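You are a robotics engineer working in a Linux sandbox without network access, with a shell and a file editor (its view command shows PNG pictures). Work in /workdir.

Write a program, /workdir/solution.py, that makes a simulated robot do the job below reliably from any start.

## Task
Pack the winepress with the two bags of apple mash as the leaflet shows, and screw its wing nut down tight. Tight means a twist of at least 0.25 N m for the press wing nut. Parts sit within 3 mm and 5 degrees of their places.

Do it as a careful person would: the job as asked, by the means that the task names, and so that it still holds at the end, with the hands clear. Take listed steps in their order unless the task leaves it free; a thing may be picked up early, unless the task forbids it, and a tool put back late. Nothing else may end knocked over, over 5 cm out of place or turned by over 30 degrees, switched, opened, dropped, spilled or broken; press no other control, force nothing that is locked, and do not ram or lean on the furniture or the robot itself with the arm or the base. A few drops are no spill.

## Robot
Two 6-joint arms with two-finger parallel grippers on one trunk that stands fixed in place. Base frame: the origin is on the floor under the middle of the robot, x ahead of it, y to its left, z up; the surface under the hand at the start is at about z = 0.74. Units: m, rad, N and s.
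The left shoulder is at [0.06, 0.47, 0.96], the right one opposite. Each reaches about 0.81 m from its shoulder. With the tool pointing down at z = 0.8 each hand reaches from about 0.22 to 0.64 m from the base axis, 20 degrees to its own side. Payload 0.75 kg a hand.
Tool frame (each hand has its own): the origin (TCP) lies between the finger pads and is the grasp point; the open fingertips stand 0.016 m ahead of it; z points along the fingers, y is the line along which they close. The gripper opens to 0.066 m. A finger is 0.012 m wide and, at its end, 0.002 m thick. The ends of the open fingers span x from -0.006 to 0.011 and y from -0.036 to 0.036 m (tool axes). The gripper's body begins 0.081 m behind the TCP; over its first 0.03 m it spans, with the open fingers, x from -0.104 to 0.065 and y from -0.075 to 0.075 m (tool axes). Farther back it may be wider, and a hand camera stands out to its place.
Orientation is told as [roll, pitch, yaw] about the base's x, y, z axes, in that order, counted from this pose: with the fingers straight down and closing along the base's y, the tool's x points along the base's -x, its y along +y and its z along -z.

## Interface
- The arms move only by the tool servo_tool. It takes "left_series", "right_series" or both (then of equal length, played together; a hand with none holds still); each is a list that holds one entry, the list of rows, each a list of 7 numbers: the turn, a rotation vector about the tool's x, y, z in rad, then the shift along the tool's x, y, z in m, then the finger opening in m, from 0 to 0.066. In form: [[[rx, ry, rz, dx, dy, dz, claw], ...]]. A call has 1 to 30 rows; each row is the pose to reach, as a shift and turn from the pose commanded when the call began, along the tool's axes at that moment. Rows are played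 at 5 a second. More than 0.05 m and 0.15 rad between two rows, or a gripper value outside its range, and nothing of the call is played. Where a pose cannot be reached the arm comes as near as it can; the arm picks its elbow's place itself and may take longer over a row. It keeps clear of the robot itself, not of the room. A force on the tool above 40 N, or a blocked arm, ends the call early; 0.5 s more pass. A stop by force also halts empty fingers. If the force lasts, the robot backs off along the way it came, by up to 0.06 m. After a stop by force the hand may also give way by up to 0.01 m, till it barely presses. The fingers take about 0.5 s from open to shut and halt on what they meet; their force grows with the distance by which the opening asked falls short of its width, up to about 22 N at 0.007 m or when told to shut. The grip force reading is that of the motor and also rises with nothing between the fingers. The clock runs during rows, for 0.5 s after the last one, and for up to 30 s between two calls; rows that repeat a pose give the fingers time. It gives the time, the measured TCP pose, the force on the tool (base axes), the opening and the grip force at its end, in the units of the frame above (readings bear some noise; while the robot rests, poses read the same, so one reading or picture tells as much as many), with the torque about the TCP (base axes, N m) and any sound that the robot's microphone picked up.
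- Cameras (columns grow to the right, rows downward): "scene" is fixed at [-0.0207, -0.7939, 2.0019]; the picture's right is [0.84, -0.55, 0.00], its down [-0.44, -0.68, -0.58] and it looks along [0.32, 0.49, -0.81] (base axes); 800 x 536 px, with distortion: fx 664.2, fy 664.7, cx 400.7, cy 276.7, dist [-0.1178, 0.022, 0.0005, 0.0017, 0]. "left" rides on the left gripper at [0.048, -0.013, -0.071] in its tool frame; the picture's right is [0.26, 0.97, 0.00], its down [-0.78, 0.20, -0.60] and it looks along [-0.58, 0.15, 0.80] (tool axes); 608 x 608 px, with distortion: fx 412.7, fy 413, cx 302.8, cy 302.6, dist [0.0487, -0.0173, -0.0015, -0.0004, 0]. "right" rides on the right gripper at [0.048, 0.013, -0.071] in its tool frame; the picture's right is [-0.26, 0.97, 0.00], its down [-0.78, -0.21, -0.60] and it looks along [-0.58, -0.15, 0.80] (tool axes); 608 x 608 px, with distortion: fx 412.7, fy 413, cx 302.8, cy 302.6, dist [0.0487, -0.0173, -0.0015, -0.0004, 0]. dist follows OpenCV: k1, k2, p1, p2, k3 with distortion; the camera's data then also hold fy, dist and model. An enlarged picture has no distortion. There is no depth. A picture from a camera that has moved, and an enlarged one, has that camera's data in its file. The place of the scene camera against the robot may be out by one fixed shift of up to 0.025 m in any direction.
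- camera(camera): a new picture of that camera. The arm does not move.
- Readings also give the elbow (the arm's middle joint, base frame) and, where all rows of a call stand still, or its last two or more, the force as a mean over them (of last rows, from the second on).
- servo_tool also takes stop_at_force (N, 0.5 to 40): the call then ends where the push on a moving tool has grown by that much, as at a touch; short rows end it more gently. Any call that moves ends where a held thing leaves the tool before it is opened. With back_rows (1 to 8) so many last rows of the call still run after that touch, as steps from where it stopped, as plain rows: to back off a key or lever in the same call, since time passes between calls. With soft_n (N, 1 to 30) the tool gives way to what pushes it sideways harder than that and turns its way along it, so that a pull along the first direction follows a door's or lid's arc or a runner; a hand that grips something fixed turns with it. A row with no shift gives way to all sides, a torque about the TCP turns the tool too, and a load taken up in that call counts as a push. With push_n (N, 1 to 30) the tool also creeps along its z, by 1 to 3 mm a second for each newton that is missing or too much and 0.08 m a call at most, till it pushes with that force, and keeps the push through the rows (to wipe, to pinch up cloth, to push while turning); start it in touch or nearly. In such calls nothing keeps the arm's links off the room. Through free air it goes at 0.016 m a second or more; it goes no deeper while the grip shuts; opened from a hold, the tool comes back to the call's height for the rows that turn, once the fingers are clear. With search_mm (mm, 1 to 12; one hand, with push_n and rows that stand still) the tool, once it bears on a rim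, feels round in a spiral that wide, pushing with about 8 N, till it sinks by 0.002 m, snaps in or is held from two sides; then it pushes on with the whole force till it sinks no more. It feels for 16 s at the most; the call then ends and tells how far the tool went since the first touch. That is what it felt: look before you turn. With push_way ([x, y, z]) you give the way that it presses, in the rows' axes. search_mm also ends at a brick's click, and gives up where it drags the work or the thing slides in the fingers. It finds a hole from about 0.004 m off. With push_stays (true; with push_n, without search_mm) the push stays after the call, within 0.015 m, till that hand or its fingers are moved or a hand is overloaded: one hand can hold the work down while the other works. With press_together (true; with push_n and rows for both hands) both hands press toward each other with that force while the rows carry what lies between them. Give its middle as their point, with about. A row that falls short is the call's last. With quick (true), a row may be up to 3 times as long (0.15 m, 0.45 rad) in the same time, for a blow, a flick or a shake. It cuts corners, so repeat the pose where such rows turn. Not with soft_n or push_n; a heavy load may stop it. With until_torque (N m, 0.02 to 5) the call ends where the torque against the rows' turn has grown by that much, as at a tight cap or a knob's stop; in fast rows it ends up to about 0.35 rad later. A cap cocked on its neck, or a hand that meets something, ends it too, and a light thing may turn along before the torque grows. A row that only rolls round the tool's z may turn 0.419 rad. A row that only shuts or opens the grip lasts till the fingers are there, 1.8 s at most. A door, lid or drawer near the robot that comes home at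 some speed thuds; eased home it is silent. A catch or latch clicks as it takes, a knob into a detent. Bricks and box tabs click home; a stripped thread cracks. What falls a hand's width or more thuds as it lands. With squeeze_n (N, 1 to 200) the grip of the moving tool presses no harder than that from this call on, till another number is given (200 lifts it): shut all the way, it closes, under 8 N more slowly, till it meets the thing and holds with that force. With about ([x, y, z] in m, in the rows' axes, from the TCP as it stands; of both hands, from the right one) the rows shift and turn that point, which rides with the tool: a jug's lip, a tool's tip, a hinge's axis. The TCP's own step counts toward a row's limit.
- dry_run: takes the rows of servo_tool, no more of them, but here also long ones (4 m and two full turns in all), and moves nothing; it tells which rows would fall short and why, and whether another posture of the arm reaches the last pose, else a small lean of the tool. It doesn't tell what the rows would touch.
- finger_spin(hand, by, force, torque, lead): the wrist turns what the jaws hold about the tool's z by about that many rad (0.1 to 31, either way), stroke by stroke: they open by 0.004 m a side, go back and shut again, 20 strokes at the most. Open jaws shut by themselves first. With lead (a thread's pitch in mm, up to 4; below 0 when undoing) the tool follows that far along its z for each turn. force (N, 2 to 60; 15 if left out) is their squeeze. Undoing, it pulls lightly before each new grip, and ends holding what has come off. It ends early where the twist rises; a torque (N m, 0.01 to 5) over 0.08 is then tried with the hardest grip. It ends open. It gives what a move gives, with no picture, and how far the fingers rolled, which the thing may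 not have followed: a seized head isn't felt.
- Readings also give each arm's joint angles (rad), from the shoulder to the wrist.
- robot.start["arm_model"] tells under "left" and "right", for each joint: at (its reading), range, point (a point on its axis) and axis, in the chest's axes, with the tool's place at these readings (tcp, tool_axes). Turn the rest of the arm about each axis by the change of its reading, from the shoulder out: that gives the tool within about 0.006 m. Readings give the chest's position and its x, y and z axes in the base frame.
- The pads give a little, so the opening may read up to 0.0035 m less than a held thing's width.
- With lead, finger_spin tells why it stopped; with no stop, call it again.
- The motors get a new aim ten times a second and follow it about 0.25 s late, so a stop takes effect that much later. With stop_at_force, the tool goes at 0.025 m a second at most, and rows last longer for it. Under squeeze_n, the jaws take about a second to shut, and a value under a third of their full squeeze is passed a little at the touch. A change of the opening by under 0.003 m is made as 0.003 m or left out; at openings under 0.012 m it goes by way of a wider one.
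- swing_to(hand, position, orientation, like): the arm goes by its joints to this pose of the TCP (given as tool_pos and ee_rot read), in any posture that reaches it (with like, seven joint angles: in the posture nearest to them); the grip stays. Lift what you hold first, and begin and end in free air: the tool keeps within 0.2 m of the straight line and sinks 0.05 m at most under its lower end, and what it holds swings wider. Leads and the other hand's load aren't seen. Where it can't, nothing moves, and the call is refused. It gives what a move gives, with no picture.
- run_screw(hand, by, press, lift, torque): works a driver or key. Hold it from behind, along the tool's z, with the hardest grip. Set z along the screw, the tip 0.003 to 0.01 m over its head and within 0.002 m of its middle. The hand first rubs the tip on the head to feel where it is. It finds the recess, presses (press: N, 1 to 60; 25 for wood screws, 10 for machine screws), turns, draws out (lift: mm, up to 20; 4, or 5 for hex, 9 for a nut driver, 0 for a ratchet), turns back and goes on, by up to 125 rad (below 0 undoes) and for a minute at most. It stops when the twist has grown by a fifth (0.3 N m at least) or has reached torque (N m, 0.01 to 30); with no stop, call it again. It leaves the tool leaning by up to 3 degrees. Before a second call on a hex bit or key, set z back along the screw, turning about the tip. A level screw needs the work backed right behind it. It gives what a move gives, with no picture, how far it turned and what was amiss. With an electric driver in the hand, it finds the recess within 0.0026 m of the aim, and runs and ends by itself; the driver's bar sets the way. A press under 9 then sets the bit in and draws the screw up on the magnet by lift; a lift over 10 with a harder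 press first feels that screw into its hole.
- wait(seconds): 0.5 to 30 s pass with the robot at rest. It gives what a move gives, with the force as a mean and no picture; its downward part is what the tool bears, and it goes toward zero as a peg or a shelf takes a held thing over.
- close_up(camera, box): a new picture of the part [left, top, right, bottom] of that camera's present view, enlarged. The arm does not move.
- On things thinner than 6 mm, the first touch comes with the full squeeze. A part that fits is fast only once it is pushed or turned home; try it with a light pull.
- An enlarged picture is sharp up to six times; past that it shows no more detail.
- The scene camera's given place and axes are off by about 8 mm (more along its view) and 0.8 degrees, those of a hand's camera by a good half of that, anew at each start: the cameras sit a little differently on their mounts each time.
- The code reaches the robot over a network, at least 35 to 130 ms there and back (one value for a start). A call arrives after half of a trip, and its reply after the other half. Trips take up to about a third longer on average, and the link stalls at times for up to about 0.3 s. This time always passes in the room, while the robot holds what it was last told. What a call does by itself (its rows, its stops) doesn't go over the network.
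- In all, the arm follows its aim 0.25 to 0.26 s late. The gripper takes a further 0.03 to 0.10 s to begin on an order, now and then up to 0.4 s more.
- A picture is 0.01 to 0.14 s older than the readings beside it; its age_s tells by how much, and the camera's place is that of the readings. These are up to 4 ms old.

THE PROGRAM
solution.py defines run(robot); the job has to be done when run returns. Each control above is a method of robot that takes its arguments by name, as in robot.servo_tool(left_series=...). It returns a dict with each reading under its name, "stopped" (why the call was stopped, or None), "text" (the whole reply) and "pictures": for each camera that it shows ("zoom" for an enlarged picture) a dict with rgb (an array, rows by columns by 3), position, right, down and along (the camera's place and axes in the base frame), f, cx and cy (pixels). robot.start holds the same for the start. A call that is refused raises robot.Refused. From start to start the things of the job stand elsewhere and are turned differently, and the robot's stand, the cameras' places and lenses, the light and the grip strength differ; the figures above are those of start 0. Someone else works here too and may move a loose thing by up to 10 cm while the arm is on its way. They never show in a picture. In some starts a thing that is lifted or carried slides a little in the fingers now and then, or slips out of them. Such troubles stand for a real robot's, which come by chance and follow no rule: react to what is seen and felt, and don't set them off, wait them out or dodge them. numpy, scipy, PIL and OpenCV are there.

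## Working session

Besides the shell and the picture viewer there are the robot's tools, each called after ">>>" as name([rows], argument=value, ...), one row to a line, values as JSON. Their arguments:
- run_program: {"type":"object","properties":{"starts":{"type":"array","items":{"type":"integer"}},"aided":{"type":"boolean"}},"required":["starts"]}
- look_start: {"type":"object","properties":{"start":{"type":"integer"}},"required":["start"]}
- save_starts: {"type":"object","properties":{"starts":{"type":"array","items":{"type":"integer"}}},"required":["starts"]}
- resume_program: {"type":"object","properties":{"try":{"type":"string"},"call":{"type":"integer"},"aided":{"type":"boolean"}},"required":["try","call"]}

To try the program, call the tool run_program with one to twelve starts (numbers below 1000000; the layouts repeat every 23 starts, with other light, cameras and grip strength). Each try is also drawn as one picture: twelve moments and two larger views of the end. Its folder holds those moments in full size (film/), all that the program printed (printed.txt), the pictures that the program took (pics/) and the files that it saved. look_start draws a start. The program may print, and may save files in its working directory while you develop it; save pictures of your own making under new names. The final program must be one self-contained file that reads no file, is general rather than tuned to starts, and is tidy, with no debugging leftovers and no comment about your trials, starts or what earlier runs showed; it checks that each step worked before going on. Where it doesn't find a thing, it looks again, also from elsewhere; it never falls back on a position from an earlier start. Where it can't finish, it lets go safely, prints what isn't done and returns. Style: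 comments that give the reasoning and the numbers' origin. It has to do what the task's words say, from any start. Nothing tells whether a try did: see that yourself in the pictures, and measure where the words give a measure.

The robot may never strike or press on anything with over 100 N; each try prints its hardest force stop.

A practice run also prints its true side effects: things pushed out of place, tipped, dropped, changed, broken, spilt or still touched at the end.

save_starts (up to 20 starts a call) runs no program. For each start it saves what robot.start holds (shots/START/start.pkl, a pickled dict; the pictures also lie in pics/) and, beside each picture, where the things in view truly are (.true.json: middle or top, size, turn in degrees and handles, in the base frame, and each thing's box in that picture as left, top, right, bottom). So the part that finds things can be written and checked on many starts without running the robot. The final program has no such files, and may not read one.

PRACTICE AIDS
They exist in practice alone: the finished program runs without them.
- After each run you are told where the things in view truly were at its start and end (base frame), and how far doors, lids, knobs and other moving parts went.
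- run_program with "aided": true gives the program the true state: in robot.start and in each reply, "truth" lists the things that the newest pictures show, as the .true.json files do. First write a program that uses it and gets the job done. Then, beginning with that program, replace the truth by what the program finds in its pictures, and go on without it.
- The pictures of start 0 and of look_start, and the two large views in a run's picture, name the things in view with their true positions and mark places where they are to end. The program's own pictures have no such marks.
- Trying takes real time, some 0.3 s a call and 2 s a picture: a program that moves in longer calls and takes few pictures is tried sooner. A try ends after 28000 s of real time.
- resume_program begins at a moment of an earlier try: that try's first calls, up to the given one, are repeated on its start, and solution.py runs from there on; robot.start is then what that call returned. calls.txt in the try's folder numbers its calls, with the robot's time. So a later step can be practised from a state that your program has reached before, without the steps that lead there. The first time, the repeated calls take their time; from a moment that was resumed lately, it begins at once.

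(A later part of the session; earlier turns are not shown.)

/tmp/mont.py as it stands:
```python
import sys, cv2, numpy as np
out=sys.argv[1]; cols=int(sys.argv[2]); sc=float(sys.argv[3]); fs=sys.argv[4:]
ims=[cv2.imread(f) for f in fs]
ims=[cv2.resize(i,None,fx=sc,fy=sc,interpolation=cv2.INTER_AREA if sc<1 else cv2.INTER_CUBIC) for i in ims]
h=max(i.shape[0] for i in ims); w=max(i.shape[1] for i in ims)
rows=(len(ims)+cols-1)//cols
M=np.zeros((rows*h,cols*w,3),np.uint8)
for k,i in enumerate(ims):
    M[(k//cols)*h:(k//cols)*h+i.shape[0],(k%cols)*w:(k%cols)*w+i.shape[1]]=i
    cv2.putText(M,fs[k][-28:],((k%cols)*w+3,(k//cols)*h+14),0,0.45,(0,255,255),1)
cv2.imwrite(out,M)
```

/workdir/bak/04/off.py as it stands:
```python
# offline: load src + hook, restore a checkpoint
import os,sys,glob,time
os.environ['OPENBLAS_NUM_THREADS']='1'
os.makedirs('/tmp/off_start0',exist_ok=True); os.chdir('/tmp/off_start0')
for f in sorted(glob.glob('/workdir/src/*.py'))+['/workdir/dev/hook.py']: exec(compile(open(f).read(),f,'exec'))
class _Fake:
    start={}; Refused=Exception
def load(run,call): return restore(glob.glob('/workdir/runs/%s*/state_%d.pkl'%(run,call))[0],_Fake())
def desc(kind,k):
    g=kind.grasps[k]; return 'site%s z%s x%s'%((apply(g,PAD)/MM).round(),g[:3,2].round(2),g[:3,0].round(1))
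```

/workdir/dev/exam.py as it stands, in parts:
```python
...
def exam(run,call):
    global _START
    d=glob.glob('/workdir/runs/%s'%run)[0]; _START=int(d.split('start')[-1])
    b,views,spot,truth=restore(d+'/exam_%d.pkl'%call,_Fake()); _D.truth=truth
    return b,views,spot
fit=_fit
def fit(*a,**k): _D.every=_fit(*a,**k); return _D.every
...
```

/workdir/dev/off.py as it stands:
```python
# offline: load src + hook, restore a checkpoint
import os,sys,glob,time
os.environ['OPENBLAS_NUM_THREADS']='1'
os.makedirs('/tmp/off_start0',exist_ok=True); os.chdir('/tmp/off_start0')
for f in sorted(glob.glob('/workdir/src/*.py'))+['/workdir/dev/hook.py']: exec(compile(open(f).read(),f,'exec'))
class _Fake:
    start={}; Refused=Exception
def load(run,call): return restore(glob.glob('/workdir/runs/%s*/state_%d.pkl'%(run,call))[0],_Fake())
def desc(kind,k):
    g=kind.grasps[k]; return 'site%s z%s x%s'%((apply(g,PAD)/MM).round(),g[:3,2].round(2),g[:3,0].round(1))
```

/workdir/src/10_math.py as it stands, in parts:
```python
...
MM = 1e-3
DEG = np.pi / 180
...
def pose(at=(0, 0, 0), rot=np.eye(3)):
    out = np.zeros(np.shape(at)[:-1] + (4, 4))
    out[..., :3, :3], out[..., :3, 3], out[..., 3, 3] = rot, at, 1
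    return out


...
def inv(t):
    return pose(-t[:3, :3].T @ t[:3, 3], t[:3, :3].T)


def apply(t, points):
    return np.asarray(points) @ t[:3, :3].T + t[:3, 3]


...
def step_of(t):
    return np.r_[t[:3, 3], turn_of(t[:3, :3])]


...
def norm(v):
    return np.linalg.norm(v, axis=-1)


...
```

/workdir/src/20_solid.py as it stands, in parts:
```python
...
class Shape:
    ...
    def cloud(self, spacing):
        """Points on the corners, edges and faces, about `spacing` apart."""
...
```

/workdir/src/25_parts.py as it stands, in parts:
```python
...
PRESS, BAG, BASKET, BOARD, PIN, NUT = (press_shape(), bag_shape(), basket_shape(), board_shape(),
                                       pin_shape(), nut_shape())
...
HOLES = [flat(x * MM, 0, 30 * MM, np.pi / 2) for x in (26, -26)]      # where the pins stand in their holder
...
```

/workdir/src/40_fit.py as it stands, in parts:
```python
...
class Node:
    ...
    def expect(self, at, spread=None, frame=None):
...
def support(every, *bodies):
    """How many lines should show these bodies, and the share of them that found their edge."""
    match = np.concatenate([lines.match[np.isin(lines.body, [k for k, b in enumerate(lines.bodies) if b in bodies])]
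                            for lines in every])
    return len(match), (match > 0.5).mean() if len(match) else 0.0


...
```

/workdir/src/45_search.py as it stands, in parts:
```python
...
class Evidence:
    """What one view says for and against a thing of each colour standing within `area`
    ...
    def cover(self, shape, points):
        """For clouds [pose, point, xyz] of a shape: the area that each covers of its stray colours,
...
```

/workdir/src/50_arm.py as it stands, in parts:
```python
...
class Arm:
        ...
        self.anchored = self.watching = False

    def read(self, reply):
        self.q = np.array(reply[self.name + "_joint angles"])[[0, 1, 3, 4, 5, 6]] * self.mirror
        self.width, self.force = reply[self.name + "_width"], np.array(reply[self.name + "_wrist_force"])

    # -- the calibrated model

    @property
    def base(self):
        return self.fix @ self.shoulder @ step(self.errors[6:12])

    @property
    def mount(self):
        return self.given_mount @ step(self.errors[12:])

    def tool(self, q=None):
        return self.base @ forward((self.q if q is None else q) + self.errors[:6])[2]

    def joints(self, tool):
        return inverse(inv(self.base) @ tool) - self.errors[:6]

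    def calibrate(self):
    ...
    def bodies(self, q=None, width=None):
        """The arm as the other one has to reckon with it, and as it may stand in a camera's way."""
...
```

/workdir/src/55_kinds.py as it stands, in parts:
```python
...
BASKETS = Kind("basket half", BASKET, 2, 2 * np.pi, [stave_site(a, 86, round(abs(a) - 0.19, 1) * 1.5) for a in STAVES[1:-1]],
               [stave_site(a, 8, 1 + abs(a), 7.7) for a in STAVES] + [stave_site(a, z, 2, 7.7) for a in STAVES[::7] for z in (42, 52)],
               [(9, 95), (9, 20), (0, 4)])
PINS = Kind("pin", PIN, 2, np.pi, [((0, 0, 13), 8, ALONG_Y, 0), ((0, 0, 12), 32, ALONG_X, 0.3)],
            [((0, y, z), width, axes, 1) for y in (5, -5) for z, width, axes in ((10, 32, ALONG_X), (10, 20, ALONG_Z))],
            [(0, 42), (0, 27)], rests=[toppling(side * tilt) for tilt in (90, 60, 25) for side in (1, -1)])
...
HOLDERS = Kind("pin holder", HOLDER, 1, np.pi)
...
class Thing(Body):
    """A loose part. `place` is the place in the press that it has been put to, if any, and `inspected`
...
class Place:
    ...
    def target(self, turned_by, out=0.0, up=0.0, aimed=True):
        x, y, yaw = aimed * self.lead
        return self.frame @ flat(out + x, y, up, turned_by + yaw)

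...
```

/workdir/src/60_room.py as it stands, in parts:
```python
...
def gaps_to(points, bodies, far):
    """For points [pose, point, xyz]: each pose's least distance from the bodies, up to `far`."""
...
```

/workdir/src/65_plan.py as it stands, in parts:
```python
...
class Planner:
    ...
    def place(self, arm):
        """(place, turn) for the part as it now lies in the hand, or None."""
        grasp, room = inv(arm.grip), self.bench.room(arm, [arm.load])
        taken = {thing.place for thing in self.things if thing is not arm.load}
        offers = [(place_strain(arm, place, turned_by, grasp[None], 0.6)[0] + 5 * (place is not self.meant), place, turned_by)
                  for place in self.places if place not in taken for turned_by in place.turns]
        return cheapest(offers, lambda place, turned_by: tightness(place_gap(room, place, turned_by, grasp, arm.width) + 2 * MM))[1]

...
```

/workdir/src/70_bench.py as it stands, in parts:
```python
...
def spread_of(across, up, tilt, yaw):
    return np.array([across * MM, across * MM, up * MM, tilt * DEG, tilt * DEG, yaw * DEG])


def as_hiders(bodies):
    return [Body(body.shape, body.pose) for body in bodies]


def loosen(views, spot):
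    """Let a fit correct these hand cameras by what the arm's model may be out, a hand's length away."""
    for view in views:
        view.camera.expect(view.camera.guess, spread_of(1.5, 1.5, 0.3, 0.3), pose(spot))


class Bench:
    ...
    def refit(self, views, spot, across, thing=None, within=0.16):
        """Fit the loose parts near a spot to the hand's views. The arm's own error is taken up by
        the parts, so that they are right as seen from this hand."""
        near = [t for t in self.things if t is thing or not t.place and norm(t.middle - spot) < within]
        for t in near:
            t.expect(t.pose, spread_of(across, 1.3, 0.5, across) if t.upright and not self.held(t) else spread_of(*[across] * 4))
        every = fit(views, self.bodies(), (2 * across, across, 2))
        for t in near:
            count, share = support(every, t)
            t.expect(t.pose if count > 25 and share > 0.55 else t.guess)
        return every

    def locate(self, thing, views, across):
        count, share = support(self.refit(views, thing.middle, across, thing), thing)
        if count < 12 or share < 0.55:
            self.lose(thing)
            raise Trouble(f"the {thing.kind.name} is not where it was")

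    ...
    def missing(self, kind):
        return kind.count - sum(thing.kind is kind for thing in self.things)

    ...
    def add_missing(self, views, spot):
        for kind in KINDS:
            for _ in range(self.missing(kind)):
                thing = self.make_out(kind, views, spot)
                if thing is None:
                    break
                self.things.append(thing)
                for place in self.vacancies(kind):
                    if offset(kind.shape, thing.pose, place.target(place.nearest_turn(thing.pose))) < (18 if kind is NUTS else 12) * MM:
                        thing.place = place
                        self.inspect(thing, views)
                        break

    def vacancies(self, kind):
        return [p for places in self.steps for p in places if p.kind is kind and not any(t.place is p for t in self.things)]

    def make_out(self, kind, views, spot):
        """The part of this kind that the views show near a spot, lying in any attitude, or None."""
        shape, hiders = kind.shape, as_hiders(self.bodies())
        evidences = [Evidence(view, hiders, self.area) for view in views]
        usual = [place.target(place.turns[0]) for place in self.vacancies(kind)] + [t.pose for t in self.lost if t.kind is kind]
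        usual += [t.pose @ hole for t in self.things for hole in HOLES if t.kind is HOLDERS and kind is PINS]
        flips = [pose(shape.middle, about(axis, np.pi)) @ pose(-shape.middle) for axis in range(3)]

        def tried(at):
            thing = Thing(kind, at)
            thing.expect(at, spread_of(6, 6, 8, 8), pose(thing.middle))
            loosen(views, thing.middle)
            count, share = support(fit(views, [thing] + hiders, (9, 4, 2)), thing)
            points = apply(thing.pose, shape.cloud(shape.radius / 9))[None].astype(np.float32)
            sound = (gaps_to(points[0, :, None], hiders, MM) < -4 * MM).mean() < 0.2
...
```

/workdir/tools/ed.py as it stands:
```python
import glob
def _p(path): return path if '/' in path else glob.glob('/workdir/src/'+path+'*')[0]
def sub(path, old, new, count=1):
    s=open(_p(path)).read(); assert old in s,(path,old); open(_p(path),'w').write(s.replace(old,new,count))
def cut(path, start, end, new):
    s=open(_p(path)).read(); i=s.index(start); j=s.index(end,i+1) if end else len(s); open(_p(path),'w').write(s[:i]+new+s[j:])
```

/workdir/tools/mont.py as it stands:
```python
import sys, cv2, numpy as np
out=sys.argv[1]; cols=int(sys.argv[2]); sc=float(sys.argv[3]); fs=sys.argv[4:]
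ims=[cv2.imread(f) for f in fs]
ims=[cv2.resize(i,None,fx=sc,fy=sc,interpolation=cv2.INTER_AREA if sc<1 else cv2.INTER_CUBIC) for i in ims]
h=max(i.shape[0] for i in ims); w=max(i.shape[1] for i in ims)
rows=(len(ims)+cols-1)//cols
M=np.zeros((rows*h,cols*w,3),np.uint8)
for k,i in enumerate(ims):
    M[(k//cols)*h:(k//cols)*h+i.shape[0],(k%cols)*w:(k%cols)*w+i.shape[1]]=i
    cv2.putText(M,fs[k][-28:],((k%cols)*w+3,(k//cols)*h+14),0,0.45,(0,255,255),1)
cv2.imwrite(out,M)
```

```bash
cd /workdir && grep -nE "EXAMINE|MADE OUT|LOSE|locate f.* pin" runs/037_start4607/log.txt | sed -n 1,200p | grep -vE "None$" | awk 'NR>3 && NR<50' | cut -c1-110; cat > dev/pin_dbg.py <<'E'
exec(open('/workdir/dev/exam.py').read()); note=lambda *a:None
def go(run,call):
    b,views,spot=exam(run,call); kind=PINS; shape=PIN; hiders=as_hiders(b.bodies()); ev=[Evidence(v,hiders,b.area) for v in views]
    print(run,call,spot,'ranges',[norm(v.camera.pose[:3,3]-spot).round(2) for v in views],'pins',[t.middle for t in b.things if t.kind is PINS])
    for at in [t.pose@h for t in b.things for h in HOLES if t.kind is HOLDERS]:
        thing=Thing(kind,at); thing.expect(at,spread_of(6,6,8,8),pose(thing.middle)); loosen(views,thing.middle)
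        e=fit(views,[thing]+hiders,(9,4,2)); count,share=support(e,thing)
        m=np.concatenate([l.match[(l.body==0)&(l.colours[:,0]!=l.colours[:,1])] for l in e])
        points=apply(thing.pose,shape.cloud(shape.radius/9))[None].astype(np.float32)
        sound=(gaps_to(points[0,:,None],hiders,MM)<-4*MM).mean()
        stray=sum(x.cover(shape,points)[0] for x in ev)/(len(views)*shape.radius**2)
        print('  ',count,'%.2f'%share,'outline',len(m),'%.2f'%(m>.5).mean(),'sound %.2f stray %.2f'%(sound,stray),'moved',(step_of(inv(at)@thing.pose)/[MM,MM,MM,DEG,DEG,DEG]).round(1))
        for v in views: v.camera.expect(v.camera.guess)
if __name__=='__main__':
  for run in ('037_start209','037_start4607'):
    n=0
    for f in sorted(glob.glob('/workdir/runs/%s/exam_*.pkl'%run),key=lambda f:int(f.split('_')[-1][:-4])):
        call=int(f.split('_')[-1][:-4]); b,views,spot=exam(run,call)
        if b.missing(PINS) and any(t.kind is HOLDERS and norm(t.middle-spot)<.12 for t in b.things) and n<7: n+=1; go(run,call)
E
python3 dev/pin_dbg.py
```

```text
80:[221 406] EXAMINE [ 0.45 -0.16  0.87] 3
156:[486 751] EXAMINE [ 0.45 -0.16  0.87] 3
164:[489 759] LOSE pin [ 0.32 -0.28  0.77]
166:[489 759]   locate f289 pin 48 0.52 err ?
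167:[506 793] EXAMINE [0.3  0.19 0.74] 3
169:[513 813] EXAMINE [ 0.32 -0.28  0.76] 3
171:[522 838] EXAMINE [0.28 0.11 0.74] 3
173:[529 861] EXAMINE [0.23 0.35 0.74] 3
175:[537 886] EXAMINE [ 0.45 -0.16  0.87] 3
177:[544 907] EXAMINE [ 0.6  -0.16  0.74] 3
179:[553 939] EXAMINE [ 0.53 -0.03  0.74] 3
181:[559 956] EXAMINE [ 0.38 -0.03  0.74] 3
183:[568 987] EXAMINE [ 0.3  -0.16  0.74] 3
185:[575 1005] EXAMINE [ 0.38 -0.29  0.74] 3
187:[582 1025] EXAMINE [ 0.53 -0.29  0.74] 3
191:[597 1062] EXAMINE [0.3  0.19 0.74] 3
193:[604 1080] EXAMINE [0.29 0.11 0.74] 3
195:[611 1103] EXAMINE [0.23 0.35 0.74] 3
197:[619 1127] EXAMINE [ 0.45 -0.16  0.87] 3
199:[625 1145] EXAMINE [ 0.6  -0.16  0.74] 3
201:[635 1172] EXAMINE [ 0.53 -0.03  0.74] 3
203:[642 1188] EXAMINE [ 0.38 -0.03  0.74] 3
205:[650 1210] EXAMINE [ 0.3  -0.16  0.74] 3
207:[657 1232] EXAMINE [ 0.38 -0.29  0.74] 3
209:[663 1245] EXAMINE [ 0.53 -0.29  0.74] 3
213:[665 1251]   locate f817 pin 49 0.76 err ?
214:[671 1257]   locate f818 pin 107 0.78 err ?
215:[677 1263]   locate f819 pin 180 0.79 err ?
229:[735 1340] EXAMINE [0.3  0.19 0.74] 3
231:[741 1354] EXAMINE [0.29 0.11 0.74] 3
233:[747 1368] EXAMINE [0.23 0.39 0.74] 3
235:[756 1398] EXAMINE [ 0.45 -0.16  0.87] 3
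237:[762 1414] EXAMINE [ 0.6  -0.16  0.74] 3
239:[775 1460] EXAMINE [ 0.53 -0.03  0.74] 3
241:[782 1482] EXAMINE [ 0.38 -0.03  0.74] 3
243:[791 1511] EXAMINE [ 0.3  -0.16  0.74] 3
245:[798 1531] EXAMINE [ 0.38 -0.29  0.74] 3
247:[805 1550] EXAMINE [ 0.53 -0.29  0.74] 3
251:[822 1586] EXAMINE [0.3  0.19 0.74] 3
253:[830 1611] EXAMINE [0.29 0.11 0.74] 3
255:[837 1633] EXAMINE [0.23 0.35 0.74] 3
257:[846 1665] EXAMINE [ 0.45 -0.16  0.87] 3
259:[854 1694] EXAMINE [ 0.6  -0.16  0.74] 3
261:[864 1724] EXAMINE [ 0.53 -0.03  0.74] 3
263:[871 1742] EXAMINE [ 0.38 -0.03  0.74] 3
265:[879 1769] EXAMINE [ 0.3  -0.16  0.74] 3
037_start209 420 [ 0.33 -0.22  0.76] ranges [np.float64(0.28), np.float64(0.3), np.float64(0.25)] pins [array([ 0.37, -0.18,  0.77])]
   85 0.56 outline 51 0.59 sound 0.28 stray -0.90 moved [ 0.7 -0.1 -0.4 -0.9 -0.7  0.6]
   98 0.81 outline 68 0.87 sound 0.28 stray -0.71 moved [ 0.8  0.2  0.1 -1.3 -1.   0.3]
037_start209 481 [ 0.4  -0.19  0.74] ranges [np.float64(0.25), np.float64(0.27), np.float64(0.3)] pins [array([ 0.36, -0.18,  0.77])]
   74 0.73 outline 41 0.98 sound 0.26 stray -0.34 moved [ 0.4 -0.2  1.2 -0.6 -5.  -0.1]
   116 0.54 outline 75 0.63 sound 0.26 stray -0.47 moved [ 0.4 -0.   1.2 -0.3 -5.4 -0.4]
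037_start209 560 [ 0.4  -0.19  0.74] ranges [np.float64(0.3), np.float64(0.3), np.float64(0.25)] pins [array([ 0.37, -0.18,  0.77])]
   30 0.73 outline 23 0.96 sound 0.28 stray -0.42 moved [ 0.5  0.7 -0.3 -0.5 -0.6 -0.1]
   84 0.64 outline 55 0.73 sound 0.28 stray -0.33 moved [ 1.   0.7 -0.2 -0.8 -0.6 -0. ]
037_start209 704 [ 0.4  -0.19  0.74] ranges [np.float64(0.29), np.float64(0.3), np.float64(0.24)] pins [array([ 0.47, -0.13,  0.88])]
   99 0.15 outline 64 0.23 sound 0.28 stray -0.99 moved [ 0.1 -1.8 -0.8 -2.   1.8 -1.5]
   118 0.61 outline 74 0.62 sound 0.28 stray -0.63 moved [ 1.9 -0.6 -0.1 -0.6 -0.  -0.1]
037_start209 792 [ 0.4  -0.19  0.74] ranges [np.float64(0.31), np.float64(0.26), np.float64(0.25)] pins [array([ 0.47, -0.13,  0.88])]
   125 0.05 outline 75 0.08 sound 0.28 stray -1.29 moved [ 1.9 -1.3 -1.1  5.   0.  -0.1]
   147 0.71 outline 93 0.73 sound 0.28 stray -0.62 moved [ 0.6  0.2  0.2 -0.3 -1.4  0.3]
037_start209 873 [ 0.4  -0.19  0.74] ranges [np.float64(0.26), np.float64(0.29), np.float64(0.26)] pins [array([ 0.47, -0.13,  0.88])]
   98 0.14 outline 62 0.23 sound 0.28 stray -1.11 moved [ 2.6 -0.8 -2.4 -1.3 -0.6  0.3]
   138 0.64 outline 91 0.76 sound 0.28 stray -0.57 moved [ 0.3 -0.1 -0.1 -0.9 -0.5  0.1]
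037_start209 951 [ 0.4  -0.19  0.74] ranges [np.float64(0.3), np.float64(0.3), np.float64(0.31)] pins [array([ 0.47, -0.13,  0.88])]
   71 0.10 outline 39 0.18 sound 0.32 stray -0.69 moved [-2.9 -0.9 -3.8  2.4 -1.5  0.1]
   100 0.57 outline 62 0.69 sound 0.28 stray -0.68 moved [ 0.7  0.3  0.4  0.4 -2.7 -0.2]
037_start4607 513 [ 0.32 -0.28  0.76] ranges [np.float64(0.29), np.float64(0.25), np.float64(0.29)] pins [array([ 0.3 , -0.33,  0.77])]
   100 0.81 outline 69 0.88 sound 0.28 stray -0.31 moved [ 0.4 -0.3 -0.5 -1.8 -0.1 -0. ]
   78 0.72 outline 47 0.74 sound 0.28 stray -0.60 moved [ 0.3  0.3 -0.9 -0.8  0.1 -0.3]
037_start4607 575 [ 0.38 -0.29  0.74] ranges [np.float64(0.29), np.float64(0.24), np.float64(0.28)] pins [array([ 0.3 , -0.32,  0.77])]
   132 0.77 outline 79 0.90 sound 0.28 stray -0.28 moved [-0.1 -1.6 -0.5 -2.2  0.3 -0.3]
   133 0.77 outline 74 0.97 sound 0.30 stray -0.53 moved [ 0.1 -0.8 -1.2  1.1 -1.1  0. ]
037_start4607 657 [ 0.38 -0.29  0.74] ranges [np.float64(0.3), np.float64(0.25), np.float64(0.3)] pins [array([ 0.3 , -0.32,  0.77])]
   97 0.82 outline 69 0.93 sound 0.28 stray -0.28 moved [ 0.8 -1.1 -0.1 -2.2 -1.1  0. ]
   27 0.81 outline 20 0.95 sound 0.28 stray -0.59 moved [ 0.6 -0.7  0.2 -1.7  0.7 -0.6]
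037_start4607 798 [ 0.38 -0.29  0.74] ranges [np.float64(0.31), np.float64(0.29), np.float64(0.26)] pins [array([ 0.45, -0.23,  0.88])]
   121 0.81 outline 68 0.99 sound 0.28 stray -0.02 moved [-1.  -0.3  0.6 -1.1  0.1  0.1]
   128 0.10 outline 86 0.15 sound 0.24 stray -1.98 moved [-0.8  0.2  2.8 -1.1 -1.1  0.9]
037_start4607 887 [ 0.38 -0.29  0.74] ranges [np.float64(0.32), np.float64(0.26), np.float64(0.26)] pins [array([ 0.45, -0.23,  0.88])]
   107 0.80 outline 65 0.97 sound 0.28 stray -0.12 moved [-1.2 -0.4 -0.5 -1.3  0.   0.4]
   125 0.06 outline 80 0.10 sound 0.28 stray -1.64 moved [ 0.1  0.4  0.6 -0.5 -0.2 -0.8]
037_start4607 968 [ 0.38 -0.29  0.74] ranges [np.float64(0.28), np.float64(0.31), np.float64(0.28)] pins [array([ 0.45, -0.23,  0.88])]
   107 0.75 outline 64 0.86 sound 0.28 stray -0.37 moved [ 0.2 -1.1 -0.6  0.1 -1.1 -0.2]
   105 0.11 outline 70 0.17 sound 0.24 stray -0.93 moved [ 0.  -1.   2.7  3.9 -2.  -1.1]
037_start4607 1058 [ 0.38 -0.29  0.74] ranges [np.float64(0.3), np.float64(0.29), np.float64(0.25)] pins [array([ 0.45, -0.23,  0.88])]
   129 0.74 outline 81 0.86 sound 0.28 stray -0.34 moved [ 0.1 -1.3 -0.5 -1.2 -0.4  0.2]
   135 0.05 outline 80 0.09 sound 0.28 stray -1.25 moved [-1.3 -1.   0.5  6.6 -0.7  0.5]
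```

```bash
cd /workdir && mkdir -p bak/11 && cp src/*.py bak/11/ && python3 - <<'E'
import sys; sys.path.insert(0,'/workdir/tools')
from ed import *
sub('55','''    @property
    def upright(self):''','''    @property
    def least_share(self):
        """Of its edges that must show for it to count as seen. A pin's head loses up to half in its own shadow."""
        return 0.4 if self.kind is PINS else 0.55

    @property
    def upright(self):''')
sub('70','t.expect(t.pose if count > 25 and share > 0.55 else t.guess)','t.expect(t.pose if count > 25 and share > t.least_share else t.guess)')
sub('70','if count < 12 or share < 0.55:','if count < 12 or share < thing.least_share:')
sub('70','''                thing = self.make_out(kind, views, spot)
''','''                thing = kind is PINS and self.pin_in_hole(views) or self.make_out(kind, views, spot)
''')
sub('70','''    def make_out(self, kind, views, spot):''','''    def pin_in_hole(self, views):
        """A pin not yet known that stands in the holder or the baskets' sockets, where only its head shows, or None."""
        holes = [t.pose @ hole for t in self.things for hole in HOLES if t.kind is HOLDERS]
        holes += [place.target(place.turns[0]) for place in self.vacancies(PINS) if not self.vacancies(BASKETS)]
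        for pin in (Thing(PINS, at) for at in holes):
            if all(norm(pin.middle - t.middle) > 0.02 for t in self.things if t.kind is PINS):
                pin.expect(pin.pose, spread_of(3, 3, 3, 3), pose(pin.middle))
                count, share = support(fit(views, [pin] + as_hiders(self.bodies()), (7, 4, 2)), pin)
                pin.expect(pin.pose)
                if count > 40 and share > pin.least_share:
                    return pin
        return None

    def make_out(self, kind, views, spot):''')
sub('70','''        usual += [t.pose @ hole for t in self.things for hole in HOLES if t.kind is HOLDERS and kind is PINS]
''','')
E
cat > dev/pin_dbg2.py <<'E'
exec(open('/workdir/dev/exam.py').read()); note=lambda *a:None
def one(f):
    run,call=f.split('/')[-2],int(f.split('_')[-1][:-4]); b,views,spot=exam(run,call); out=[]
    if not views: return
    pins=[t for t in b.things if t.kind is PINS]; b.things=[t for t in b.things if t.kind is not PINS]
    b.refit(views,spot,5)
    holes=[('H',t.pose@h) for t in b.things for h in HOLES if t.kind is HOLDERS]+[('S',p.target(p.turns[0])) for p in b.vacancies(PINS) if not b.vacancies(BASKETS)]
    for n,at in holes:
        pin=Thing(PINS,at); there=any(norm(pin.middle-t.middle)<.012 for t in pins)
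        pin.expect(pin.pose, spread_of(3, 3, 3, 3), pose(pin.middle))
        count,share=support(fit(views,[pin]+as_hiders(b.bodies()),(7,4,2)),pin)
        if count>40: out.append((n,there,count,round(share,2),run[:3]+run[9:],call))
    return out
if __name__=='__main__':
    import multiprocessing as mp
    fs=[]
    for d in sorted(glob.glob('/workdir/runs/03[67]_*')):
        g=sorted(glob.glob(d+'/exam_*.pkl'),key=lambda f:int(f.split('_')[-1][:-4]))
        if not d.endswith(('209','4607')): fs+=g[:5]
    with mp.Pool(2) as pool: R=sum((r or [] for r in pool.imap(one,fs)),[])
    for n in 'HS':
        for there in (True,False):
            r=sorted([x for x in R if x[:2]==(n,there)],key=lambda x:x[3]*(1 if there else -1)); print(n,there,len(r),[x[2:] for x in r[:8]])
E
time python3 dev/pin_dbg2.py
```

```text
H True 32 [(52, np.float64(0.54), '037219', 293), (62, np.float64(0.76), '036213', 462), (73, np.float64(0.78), '037219', 293), (47, np.float64(0.79), '036208', 270), (58, np.float64(0.79), '037224', 434), (110, np.float64(0.8), '036215', 72), (43, np.float64(0.81), '036208', 455), (85, np.float64(0.81), '036215', 72)]
H False 31 [(44, np.float64(0.25), '036216', 630), (60, np.float64(0.18), '036211', 726), (58, np.float64(0.17), '036211', 726), (52, np.float64(0.17), '036213', 612), (46, np.float64(0.15), '037219', 617), (59, np.float64(0.15), '037220', 568), (53, np.float64(0.15), '037220', 568), (60, np.float64(0.15), '037223', 639)]
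S True 92 [(115, np.float64(0.71), '036217', 450), (109, np.float64(0.74), '037222', 852), (118, np.float64(0.76), '037224', 808), (115, np.float64(0.77), '03711504', 919), (136, np.float64(0.77), '037222', 852), (121, np.float64(0.79), '036218', 895), (104, np.float64(0.79), '037219', 1014), (132, np.float64(0.8), '036207', 584)]
S False 42 [(109, np.float64(0.17), '036211', 382), (116, np.float64(0.16), '036208', 455), (161, np.float64(0.16), '037222', 415), (142, np.float64(0.14), '037224', 643), (157, np.float64(0.13), '037223', 475), (90, np.float64(0.13), '037223', 475), (108, np.float64(0.12), '036218', 498), (118, np.float64(0.12), '037222', 415)]
real	0m23.683s
user	0m45.217s
sys	0m0.470s
```

```bash
cd /workdir && grep -n "PICK wing" runs/037_start224/log.txt | head -20; awk '/PICK wing/{f=1} f' runs/037_start224/log.txt | head -75 | cut -c1-190
```

```text
560:[1683 2363] PICK wing nut right [ 0.54 -0.24  0.76] site [ 0.  0. 22.] lean 29 
589:[1773 2506] PICK wing nut right [ 0.4  -0.28  0.77] site [-42.   0.  22.] lean 65 
596:[1795 2540] PICK wing nut right [ 0.4  -0.28  0.77] site [-42.   0.  22.] lean 65 
603:[1823 2574] PICK wing nut right [ 0.4  -0.28  0.77] site [-42.   0.  22.] lean 65 
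610:[1849 2604] PICK wing nut right [ 0.39 -0.28  0.77] site [-42.   0.  22.] lean 65 
617:[1868 2629] PICK wing nut right [ 0.39 -0.28  0.77] site [-42.   0.  22.] lean 65 
624:[1892 2658] PICK wing nut right [ 0.39 -0.28  0.77] site [-42.   0.  22.] lean 65 
631:[1917 2694] PICK wing nut right [ 0.39 -0.28  0.77] site [-42.   0.  22.] lean 65 
638:[1943 2725] PICK wing nut right [ 0.39 -0.28  0.77] site [-42.   0.  22.] lean 65 
645:[1966 2759] PICK wing nut right [ 0.39 -0.28  0.77] site [-42.   0.  22.] lean 65 
652:[1993 2796] PICK wing nut right [ 0.39 -0.28  0.77] site [-42.   0.  22.] lean 65 
668:[2050 2877] PICK wing nut right [ 0.41 -0.29  0.77] site [42.  0. 22.] lean 64 
[1683 2363] PICK wing nut right [ 0.54 -0.24  0.76] site [ 0.  0. 22.] lean 29 
[1687 2385]   locate f794 wing nut 215 0.96 err ?
[1692 2390]   locate f795 wing nut 440 0.97 err ?
[1694 2392]   locate f796 wing nut 667 0.96 err ?
[1699 2397]   load f797 True 0.96 slid <-0.0 -0.3 -0.6 | 0.1 -0.1 0.3> err ? f773 660 0.82 fix [ 0.5 -0.2  0.1] 0.09 w 31.1 F [ 4.1  2.2 -5.7]
[1705 2427]   watch True [-37. 170.  36.]
[1707 2427]   load f804 True 0.89 slid <0.1 -0.2 -5.6 | -3.9 -5.5 5.6> err ? f798 377 0.85 fix [0.5 0.2 0.4] 0.13 w 30.3 F [-1.9 -1.4 -5. ]
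[1712 2432]   load f806 True 0.84 slid <-0.0 -0.4 -5.6 | -3.5 -5.7 5.8> err ? f805 467 0.88 fix [ 0.7 -0.2 -0.1] 0.04 w 30.3 F [ 3.6  3.7 -3.2]
[1712 2432]  guided <-0.4 -0.5 -0.7 | 0.2 -0.1 0.3> true ?
[1719 2438]   load f808 True 0.87 slid <0.1 -0.4 -5.7 | -3.6 -5.7 5.8> err ? f807 488 0.88 fix [ 0.5  0.3 -0.4] 0.09 w 30.3 F [ 4.3  4.4 -4.4]
[1726 2443]   load f810 True 0.84 slid <0.1 -0.3 -5.7 | -3.7 -5.6 5.8> err ? f809 509 0.88 fix [ 0.2  0.6 -0.3] 0.20 w 30.3 F [-0.4  0.  -3.1]
[1733 2448]   load f812 True 0.87 slid <0.1 -0.4 -5.7 | -3.5 -5.6 5.8> err ? f811 500 0.90 fix [ 0.4  0.1 -0.7] 0.07 w 30.3 F [ 1.7  1.7 -5.2]
[1733 2448]  guided <-1.3 -0.1 -0.0 | 0.2 0.5 0.1> true ?
[1736 2450]   load f814 True 0.87 slid <0.1 -0.4 -5.7 | -3.6 -5.6 5.8> err ? f813 489 0.90 fix [ 0.5  0.1 -0.3] 0.10 w 30.3 F [ 5.1  4.1 -2.2]
[1740 2454]   load f816 True 0.83 slid <0.1 -0.4 -5.7 | -3.6 -5.7 5.8> err ? f815 494 0.91 fix [ 0.9 -0.1 -0.1] 0.05 w 30.3 F [ 4.4  4.8 -2.2]
[1744 2459]   load f818 True 0.85 slid <0.1 -0.4 -5.7 | -3.6 -5.6 5.8> err ? f817 497 0.91 fix [0.5 0.2 0.1] 0.13 w 30.3 F [ 3.1  2.8 -0.6]
[1748 2465]   load f820 True 0.86 slid <-0.3 -0.1 -5.7 | -2.2 -3.1 5.9> err ? f819 499 0.91 fix [ 0.4 -0.1  0.2] 0.04 w 30.3 F [ 0.2 -1.2  2.1]
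[1748 2465] TROUBLE f820 the wing nut does not go home
[1754 2476]   load f821 True 0.86 slid <-0.3 -0.1 -5.7 | -2.2 -3.1 6.0> err ?  w 30.3 F [-1.1 -2.  -4.1]
[1756 2486] SOUND heard: thud
[1756 2486] STOPPED servo_tool stopped in row 22 (right hand): the held thing left the tool; the commanded pose is now the measured one
[1756 2486] TROUBLE f821 the right arm was stopped: stopped in row 22 (right hand): the held thing left the tool; the commanded pose is now the measured one
[1759 2489] LOSE wing nut [ 0.52 -0.28  0.93]
[1766 2495] LOSE pin holder [ 0.39 -0.34  0.75]
[1772 2506] EXAMINE [ 0.39 -0.36  0.75] 3
[1772 2506] MADE OUT f845 pin holder [ 0.39 -0.35  0.76] up [ 0.01  0.01 -1.  ] err ?
[1772 2506] MADE OUT f866 wing nut [ 0.4  -0.28  0.77] up [-0.36 -0.9  -0.26] err ?
[1772 2506] survey done; missing [] cpu 280
[1772 2506] checkpoint 1772
[1773 2506] PICK wing nut right [ 0.4  -0.28  0.77] site [-42.   0.  22.] lean 65 
[1776 2522]   locate f867 wing nut 103 0.95 err ?
[1781 2527]   locate f868 wing nut 197 0.95 err ?
[1784 2530]   locate f869 wing nut 302 0.90 err ?
[1785 2532] TROUBLE f869 the fingers closed to 14 mm on the wing nut
[1794 2540] survey done; missing [] cpu 283
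[1794 2540] checkpoint 1794
[1795 2540] PICK wing nut right [ 0.4  -0.28  0.77] site [-42.   0.  22.] lean 65 
[1798 2549]   locate f872 wing nut 107 0.93 err ?
[1804 2555]   locate f873 wing nut 203 0.94 err ?
[1807 2558]   locate f874 wing nut 313 0.91 err ?
[1813 2565] TROUBLE f874 the fingers closed to 14 mm on the wing nut
[1822 2574] survey done; missing [] cpu 287
[1822 2574] checkpoint 1822
[1823 2574] PICK wing nut right [ 0.4  -0.28  0.77] site [-42.   0.  22.] lean 65 
[1826 2582]   locate f877 wing nut 103 0.93 err ?
[1829 2585]   locate f878 wing nut 199 0.95 err ?
[1835 2591]   locate f879 wing nut 309 0.86 err ?
[1839 2596] TROUBLE f879 the fingers closed to 14 mm on the wing nut
[1848 2604] survey done; missing [] cpu 290
[1848 2604] checkpoint 1848
[1849 2604] PICK wing nut right [ 0.39 -0.28  0.77] site [-42.   0.  22.] lean 65 
[1852 2613]   locate f882 wing nut 109 0.94 err ?
[1854 2615]   locate f883 wing nut 205 0.94 err ?
[1857 2618]   locate f884 wing nut 316 0.90 err ?
[1858 2620] TROUBLE f884 the fingers closed to 14 mm on the wing nut
[1867 2629] survey done; missing [] cpu 293
[1867 2629] checkpoint 1867
[1868 2629] PICK wing nut right [ 0.39 -0.28  0.77] site [-42.   0.  22.] lean 65 
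[1871 2637]   locate f887 wing nut 108 0.92 err ?
[1875 2641]   locate f888 wing nut 203 0.90 err ?
[1881 2647]   locate f889 wing nut 314 0.89 err ?
[1882 2649] TROUBLE f889 the fingers closed to 14 mm on the wing nut
[1891 2658] survey done; missing [] cpu 296
[1891 2658] checkpoint 1891
[1892 2658] PICK wing nut right [ 0.39 -0.28  0.77] site [-42.   0.  22.] lean 65 
[1895 2669]   locate f892 wing nut 145 0.87 err ?
[1897 2671]   locate f893 wing nut 323 0.86 err ?
[1903 2677]   locate f894 wing nut 547 0.87 err ?
[1907 2682] TROUBLE f894 the fingers closed to 14 mm on the wing nut
[1916 2694] survey done; missing [] cpu 299
[1916 2694] checkpoint 1916
[1917 2694] PICK wing nut right [ 0.39 -0.28  0.77] site [-42.   0.  22.] lean 65 
[1920 2702]   locate f897 wing nut 104 0.92 err ?
[1923 2706]   locate f898 wing nut 200 0.92 err ?
[1927 2710]   locate f899 wing nut 314 0.88 err ?
```

```bash
cd /workdir && cd runs/037_start224 && python3 ../../tools/mont.py /tmp/a.png 2 0.75 f0814.jpg f0820.jpg f0813.jpg f0819.jpg; sed -n '/^1733/,/^1750/p' calls.txt | cut -c1-200 | head -30; ls | grep -v "^f0\|^state\|^exam\|^e0"
```

```text
1733 2448.4 s camera
1734 2449.8 s servo_tool
1735 2449.8 s camera
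1736 2449.9 s camera
1737 2453.2 s servo_tool
1738 2454.1 s servo_tool
1739 2454.2 s camera
1740 2454.3 s camera
1741 2458.3 s servo_tool
1742 2459.3 s servo_tool
1743 2459.3 s camera
1744 2459.4 s camera
1745 2464.3 s servo_tool
1746 2465.4 s servo_tool
1747 2465.4 s camera
1748 2465.5 s camera
1749 2467.0 s servo_tool
1750 2468.1 s servo_tool
calls.txt
e1004.jpg
e1031.jpg
e1058.jpg
e1085.jpg
e1112.jpg
e1139.jpg
e1166.jpg
e1193.jpg
e1220.jpg
e1247.jpg
e1273.jpg
e1300.jpg
e1325.jpg
e1352.jpg
e1379.jpg
e1406.jpg
f1000.jpg
f1001.jpg
f1002.jpg
f1003.jpg
f1005.jpg
f1006.jpg
f1007.jpg
f1008.jpg
f1009.jpg
f1010.jpg
f1011.jpg
f1012.jpg
f1013.jpg
f1014.jpg
f1015.jpg
f1016.jpg
f1017.jpg
f1018.jpg
f1019.jpg
f1020.jpg
f1021.jpg
f1022.jpg
f1023.jpg
f1024.jpg
f1025.jpg
f1026.jpg
f1027.jpg
f1028.jpg
f1029.jpg
f1030.jpg
f1032.jpg
f1033.jpg
f1034.jpg
f1035.jpg
f1036.jpg
f1037.jpg
f1038.jpg
f1039.jpg
f1040.jpg
f1041.jpg
f1042.jpg
f1043.jpg
f1044.jpg
f1045.jpg
f1046.jpg
f1047.jpg
f1048.jpg
f1049.jpg
f1050.jpg
f1051.jpg
f1052.jpg
f1053.jpg
f1054.jpg
f1055.jpg
f1056.jpg
f1057.jpg
f1059.jpg
f1060.jpg
f1061.jpg
f1062.jpg
f1063.jpg
f1064.jpg
f1065.jpg
f1066.jpg
f1067.jpg
f1068.jpg
f1069.jpg
f1070.jpg
f1071.jpg
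f1072.jpg
f1073.jpg
f1074.jpg
f1075.jpg
f1076.jpg
f1077.jpg
f1078.jpg
f1079.jpg
f1080.jpg
f1081.jpg
f1082.jpg
f1083.jpg
f1084.jpg
f1086.jpg
f1087.jpg
f1088.jpg
f1089.jpg
f1090.jpg
f1091.jpg
f1092.jpg
f1093.jpg
f1094.jpg
f1095.jpg
f1096.jpg
f1097.jpg
f1098.jpg
f1099.jpg
f1100.jpg
f1101.jpg
f1102.jpg
f1103.jpg
f1104.jpg
f1105.jpg
f1106.jpg
f1107.jpg
f1108.jpg
f1109.jpg
f1110.jpg
f1111.jpg
f1113.jpg
f1114.jpg
f1115.jpg
f1116.jpg
f1117.jpg
f1118.jpg
f1119.jpg
f1120.jpg
f1121.jpg
f1122.jpg
f1123.jpg
f1124.jpg
f1125.jpg
f1126.jpg
f1127.jpg
f1128.jpg
f1129.jpg
f1130.jpg
f1131.jpg
f1132.jpg
f1133.jpg
f1134.jpg
f1135.jpg
f1136.jpg
f1137.jpg
f1138.jpg
f1140.jpg
f1141.jpg
f1142.jpg
f1143.jpg
f1144.jpg
f1145.jpg
f1146.jpg
f1147.jpg
f1148.jpg
f1149.jpg
f1150.jpg
f1151.jpg
f1152.jpg
f1153.jpg
f1154.jpg
f1155.jpg
f1156.jpg
f1157.jpg
f1158.jpg
f1159.jpg
f1160.jpg
f1161.jpg
f1162.jpg
f1163.jpg
f1164.jpg
f1165.jpg
f1167.jpg
f1168.jpg
f1169.jpg
f1170.jpg
f1171.jpg
f1172.jpg
f1173.jpg
f1174.jpg
f1175.jpg
f1176.jpg
f1177.jpg
f1178.jpg
f1179.jpg
f1180.jpg
f1181.jpg
f1182.jpg
f1183.jpg
f1184.jpg
f1185.jpg
f1186.jpg
f1187.jpg
f1188.jpg
f1189.jpg
f1190.jpg
f1191.jpg
f1192.jpg
f1194.jpg
f1195.jpg
f1196.jpg
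f1197.jpg
f1198.jpg
f1199.jpg
f1200.jpg
f1201.jpg
f1202.jpg
f1203.jpg
f1204.jpg
f1205.jpg
f1206.jpg
f1207.jpg
f1208.jpg
f1209.jpg
f1210.jpg
f1211.jpg
f1212.jpg
f1213.jpg
f1214.jpg
f1215.jpg
f1216.jpg
f1217.jpg
f1218.jpg
f1219.jpg
f1221.jpg
f1222.jpg
f1223.jpg
f1224.jpg
f1225.jpg
f1226.jpg
f1227.jpg
f1228.jpg
f1229.jpg
f1230.jpg
f1231.jpg
f1232.jpg
f1233.jpg
f1234.jpg
f1235.jpg
f1236.jpg
f1237.jpg
f1238.jpg
f1239.jpg
f1240.jpg
f1241.jpg
f1242.jpg
f1243.jpg
f1244.jpg
f1245.jpg
f1246.jpg
f1248.jpg
f1249.jpg
f1250.jpg
f1251.jpg
f1252.jpg
f1253.jpg
f1254.jpg
f1255.jpg
f1256.jpg
f1257.jpg
f1258.jpg
f1259.jpg
f1260.jpg
f1261.jpg
f1262.jpg
f1263.jpg
f1264.jpg
f1265.jpg
f1266.jpg
f1267.jpg
f1268.jpg
f1269.jpg
f1270.jpg
f1271.jpg
f1272.jpg
f1274.jpg
f1275.jpg
f1276.jpg
f1277.jpg
f1278.jpg
f1279.jpg
f1280.jpg
f1281.jpg
f1282.jpg
f1283.jpg
f1284.jpg
f1285.jpg
f1286.jpg
f1287.jpg
f1288.jpg
f1289.jpg
f1290.jpg
f1291.jpg
f1292.jpg
f1293.jpg
f1294.jpg
f1295.jpg
f1296.jpg
f1297.jpg
f1298.jpg
f1299.jpg
f1301.jpg
f1302.jpg
f1303.jpg
f1304.jpg
f1305.jpg
f1306.jpg
f1307.jpg
f1308.jpg
f1309.jpg
f1310.jpg
f1311.jpg
f1312.jpg
f1313.jpg
f1314.jpg
f1315.jpg
f1316.jpg
f1317.jpg
f1318.jpg
f1319.jpg
f1320.jpg
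f1321.jpg
f1322.jpg
f1323.jpg
f1324.jpg
f1326.jpg
f1327.jpg
f1328.jpg
f1329.jpg
f1330.jpg
f1331.jpg
f1332.jpg
f1333.jpg
f1334.jpg
f1335.jpg
f1336.jpg
f1337.jpg
f1338.jpg
f1339.jpg
f1340.jpg
f1341.jpg
f1342.jpg
f1343.jpg
f1344.jpg
f1345.jpg
f1346.jpg
f1347.jpg
f1348.jpg
f1349.jpg
f1350.jpg
f1351.jpg
f1353.jpg
f1354.jpg
f1355.jpg
f1356.jpg
f1357.jpg
f1358.jpg
f1359.jpg
f1360.jpg
f1361.jpg
f1362.jpg
f1363.jpg
f1364.jpg
f1365.jpg
f1366.jpg
f1367.jpg
f1368.jpg
f1369.jpg
f1370.jpg
f1371.jpg
f1372.jpg
f1373.jpg
f1374.jpg
f1375.jpg
f1376.jpg
f1377.jpg
f1378.jpg
f1380.jpg
f1381.jpg
f1382.jpg
f1383.jpg
f1384.jpg
f1385.jpg
f1386.jpg
f1387.jpg
f1388.jpg
f1389.jpg
f1390.jpg
f1391.jpg
f1392.jpg
f1393.jpg
f1394.jpg
f1395.jpg
f1396.jpg
f1397.jpg
f1398.jpg
f1399.jpg
f1400.jpg
f1401.jpg
f1402.jpg
f1403.jpg
f1404.jpg
f1405.jpg
f1407.jpg
f1408.jpg
f1409.jpg
f1410.jpg
f1411.jpg
f1412.jpg
f1413.jpg
f1414.jpg
f1415.jpg
f1416.jpg
f1417.jpg
f1418.jpg
f1419.jpg
f1420.jpg
f1421.jpg
f1422.jpg
f1423.jpg
f1424.jpg
f1425.jpg
f1426.jpg
f1427.jpg
f1428.jpg
f1429.jpg
f1430.jpg
f1431.jpg
film
film.png
log.txt
moves.pkl
pics
printed.txt
solution.py
views.pkl
```

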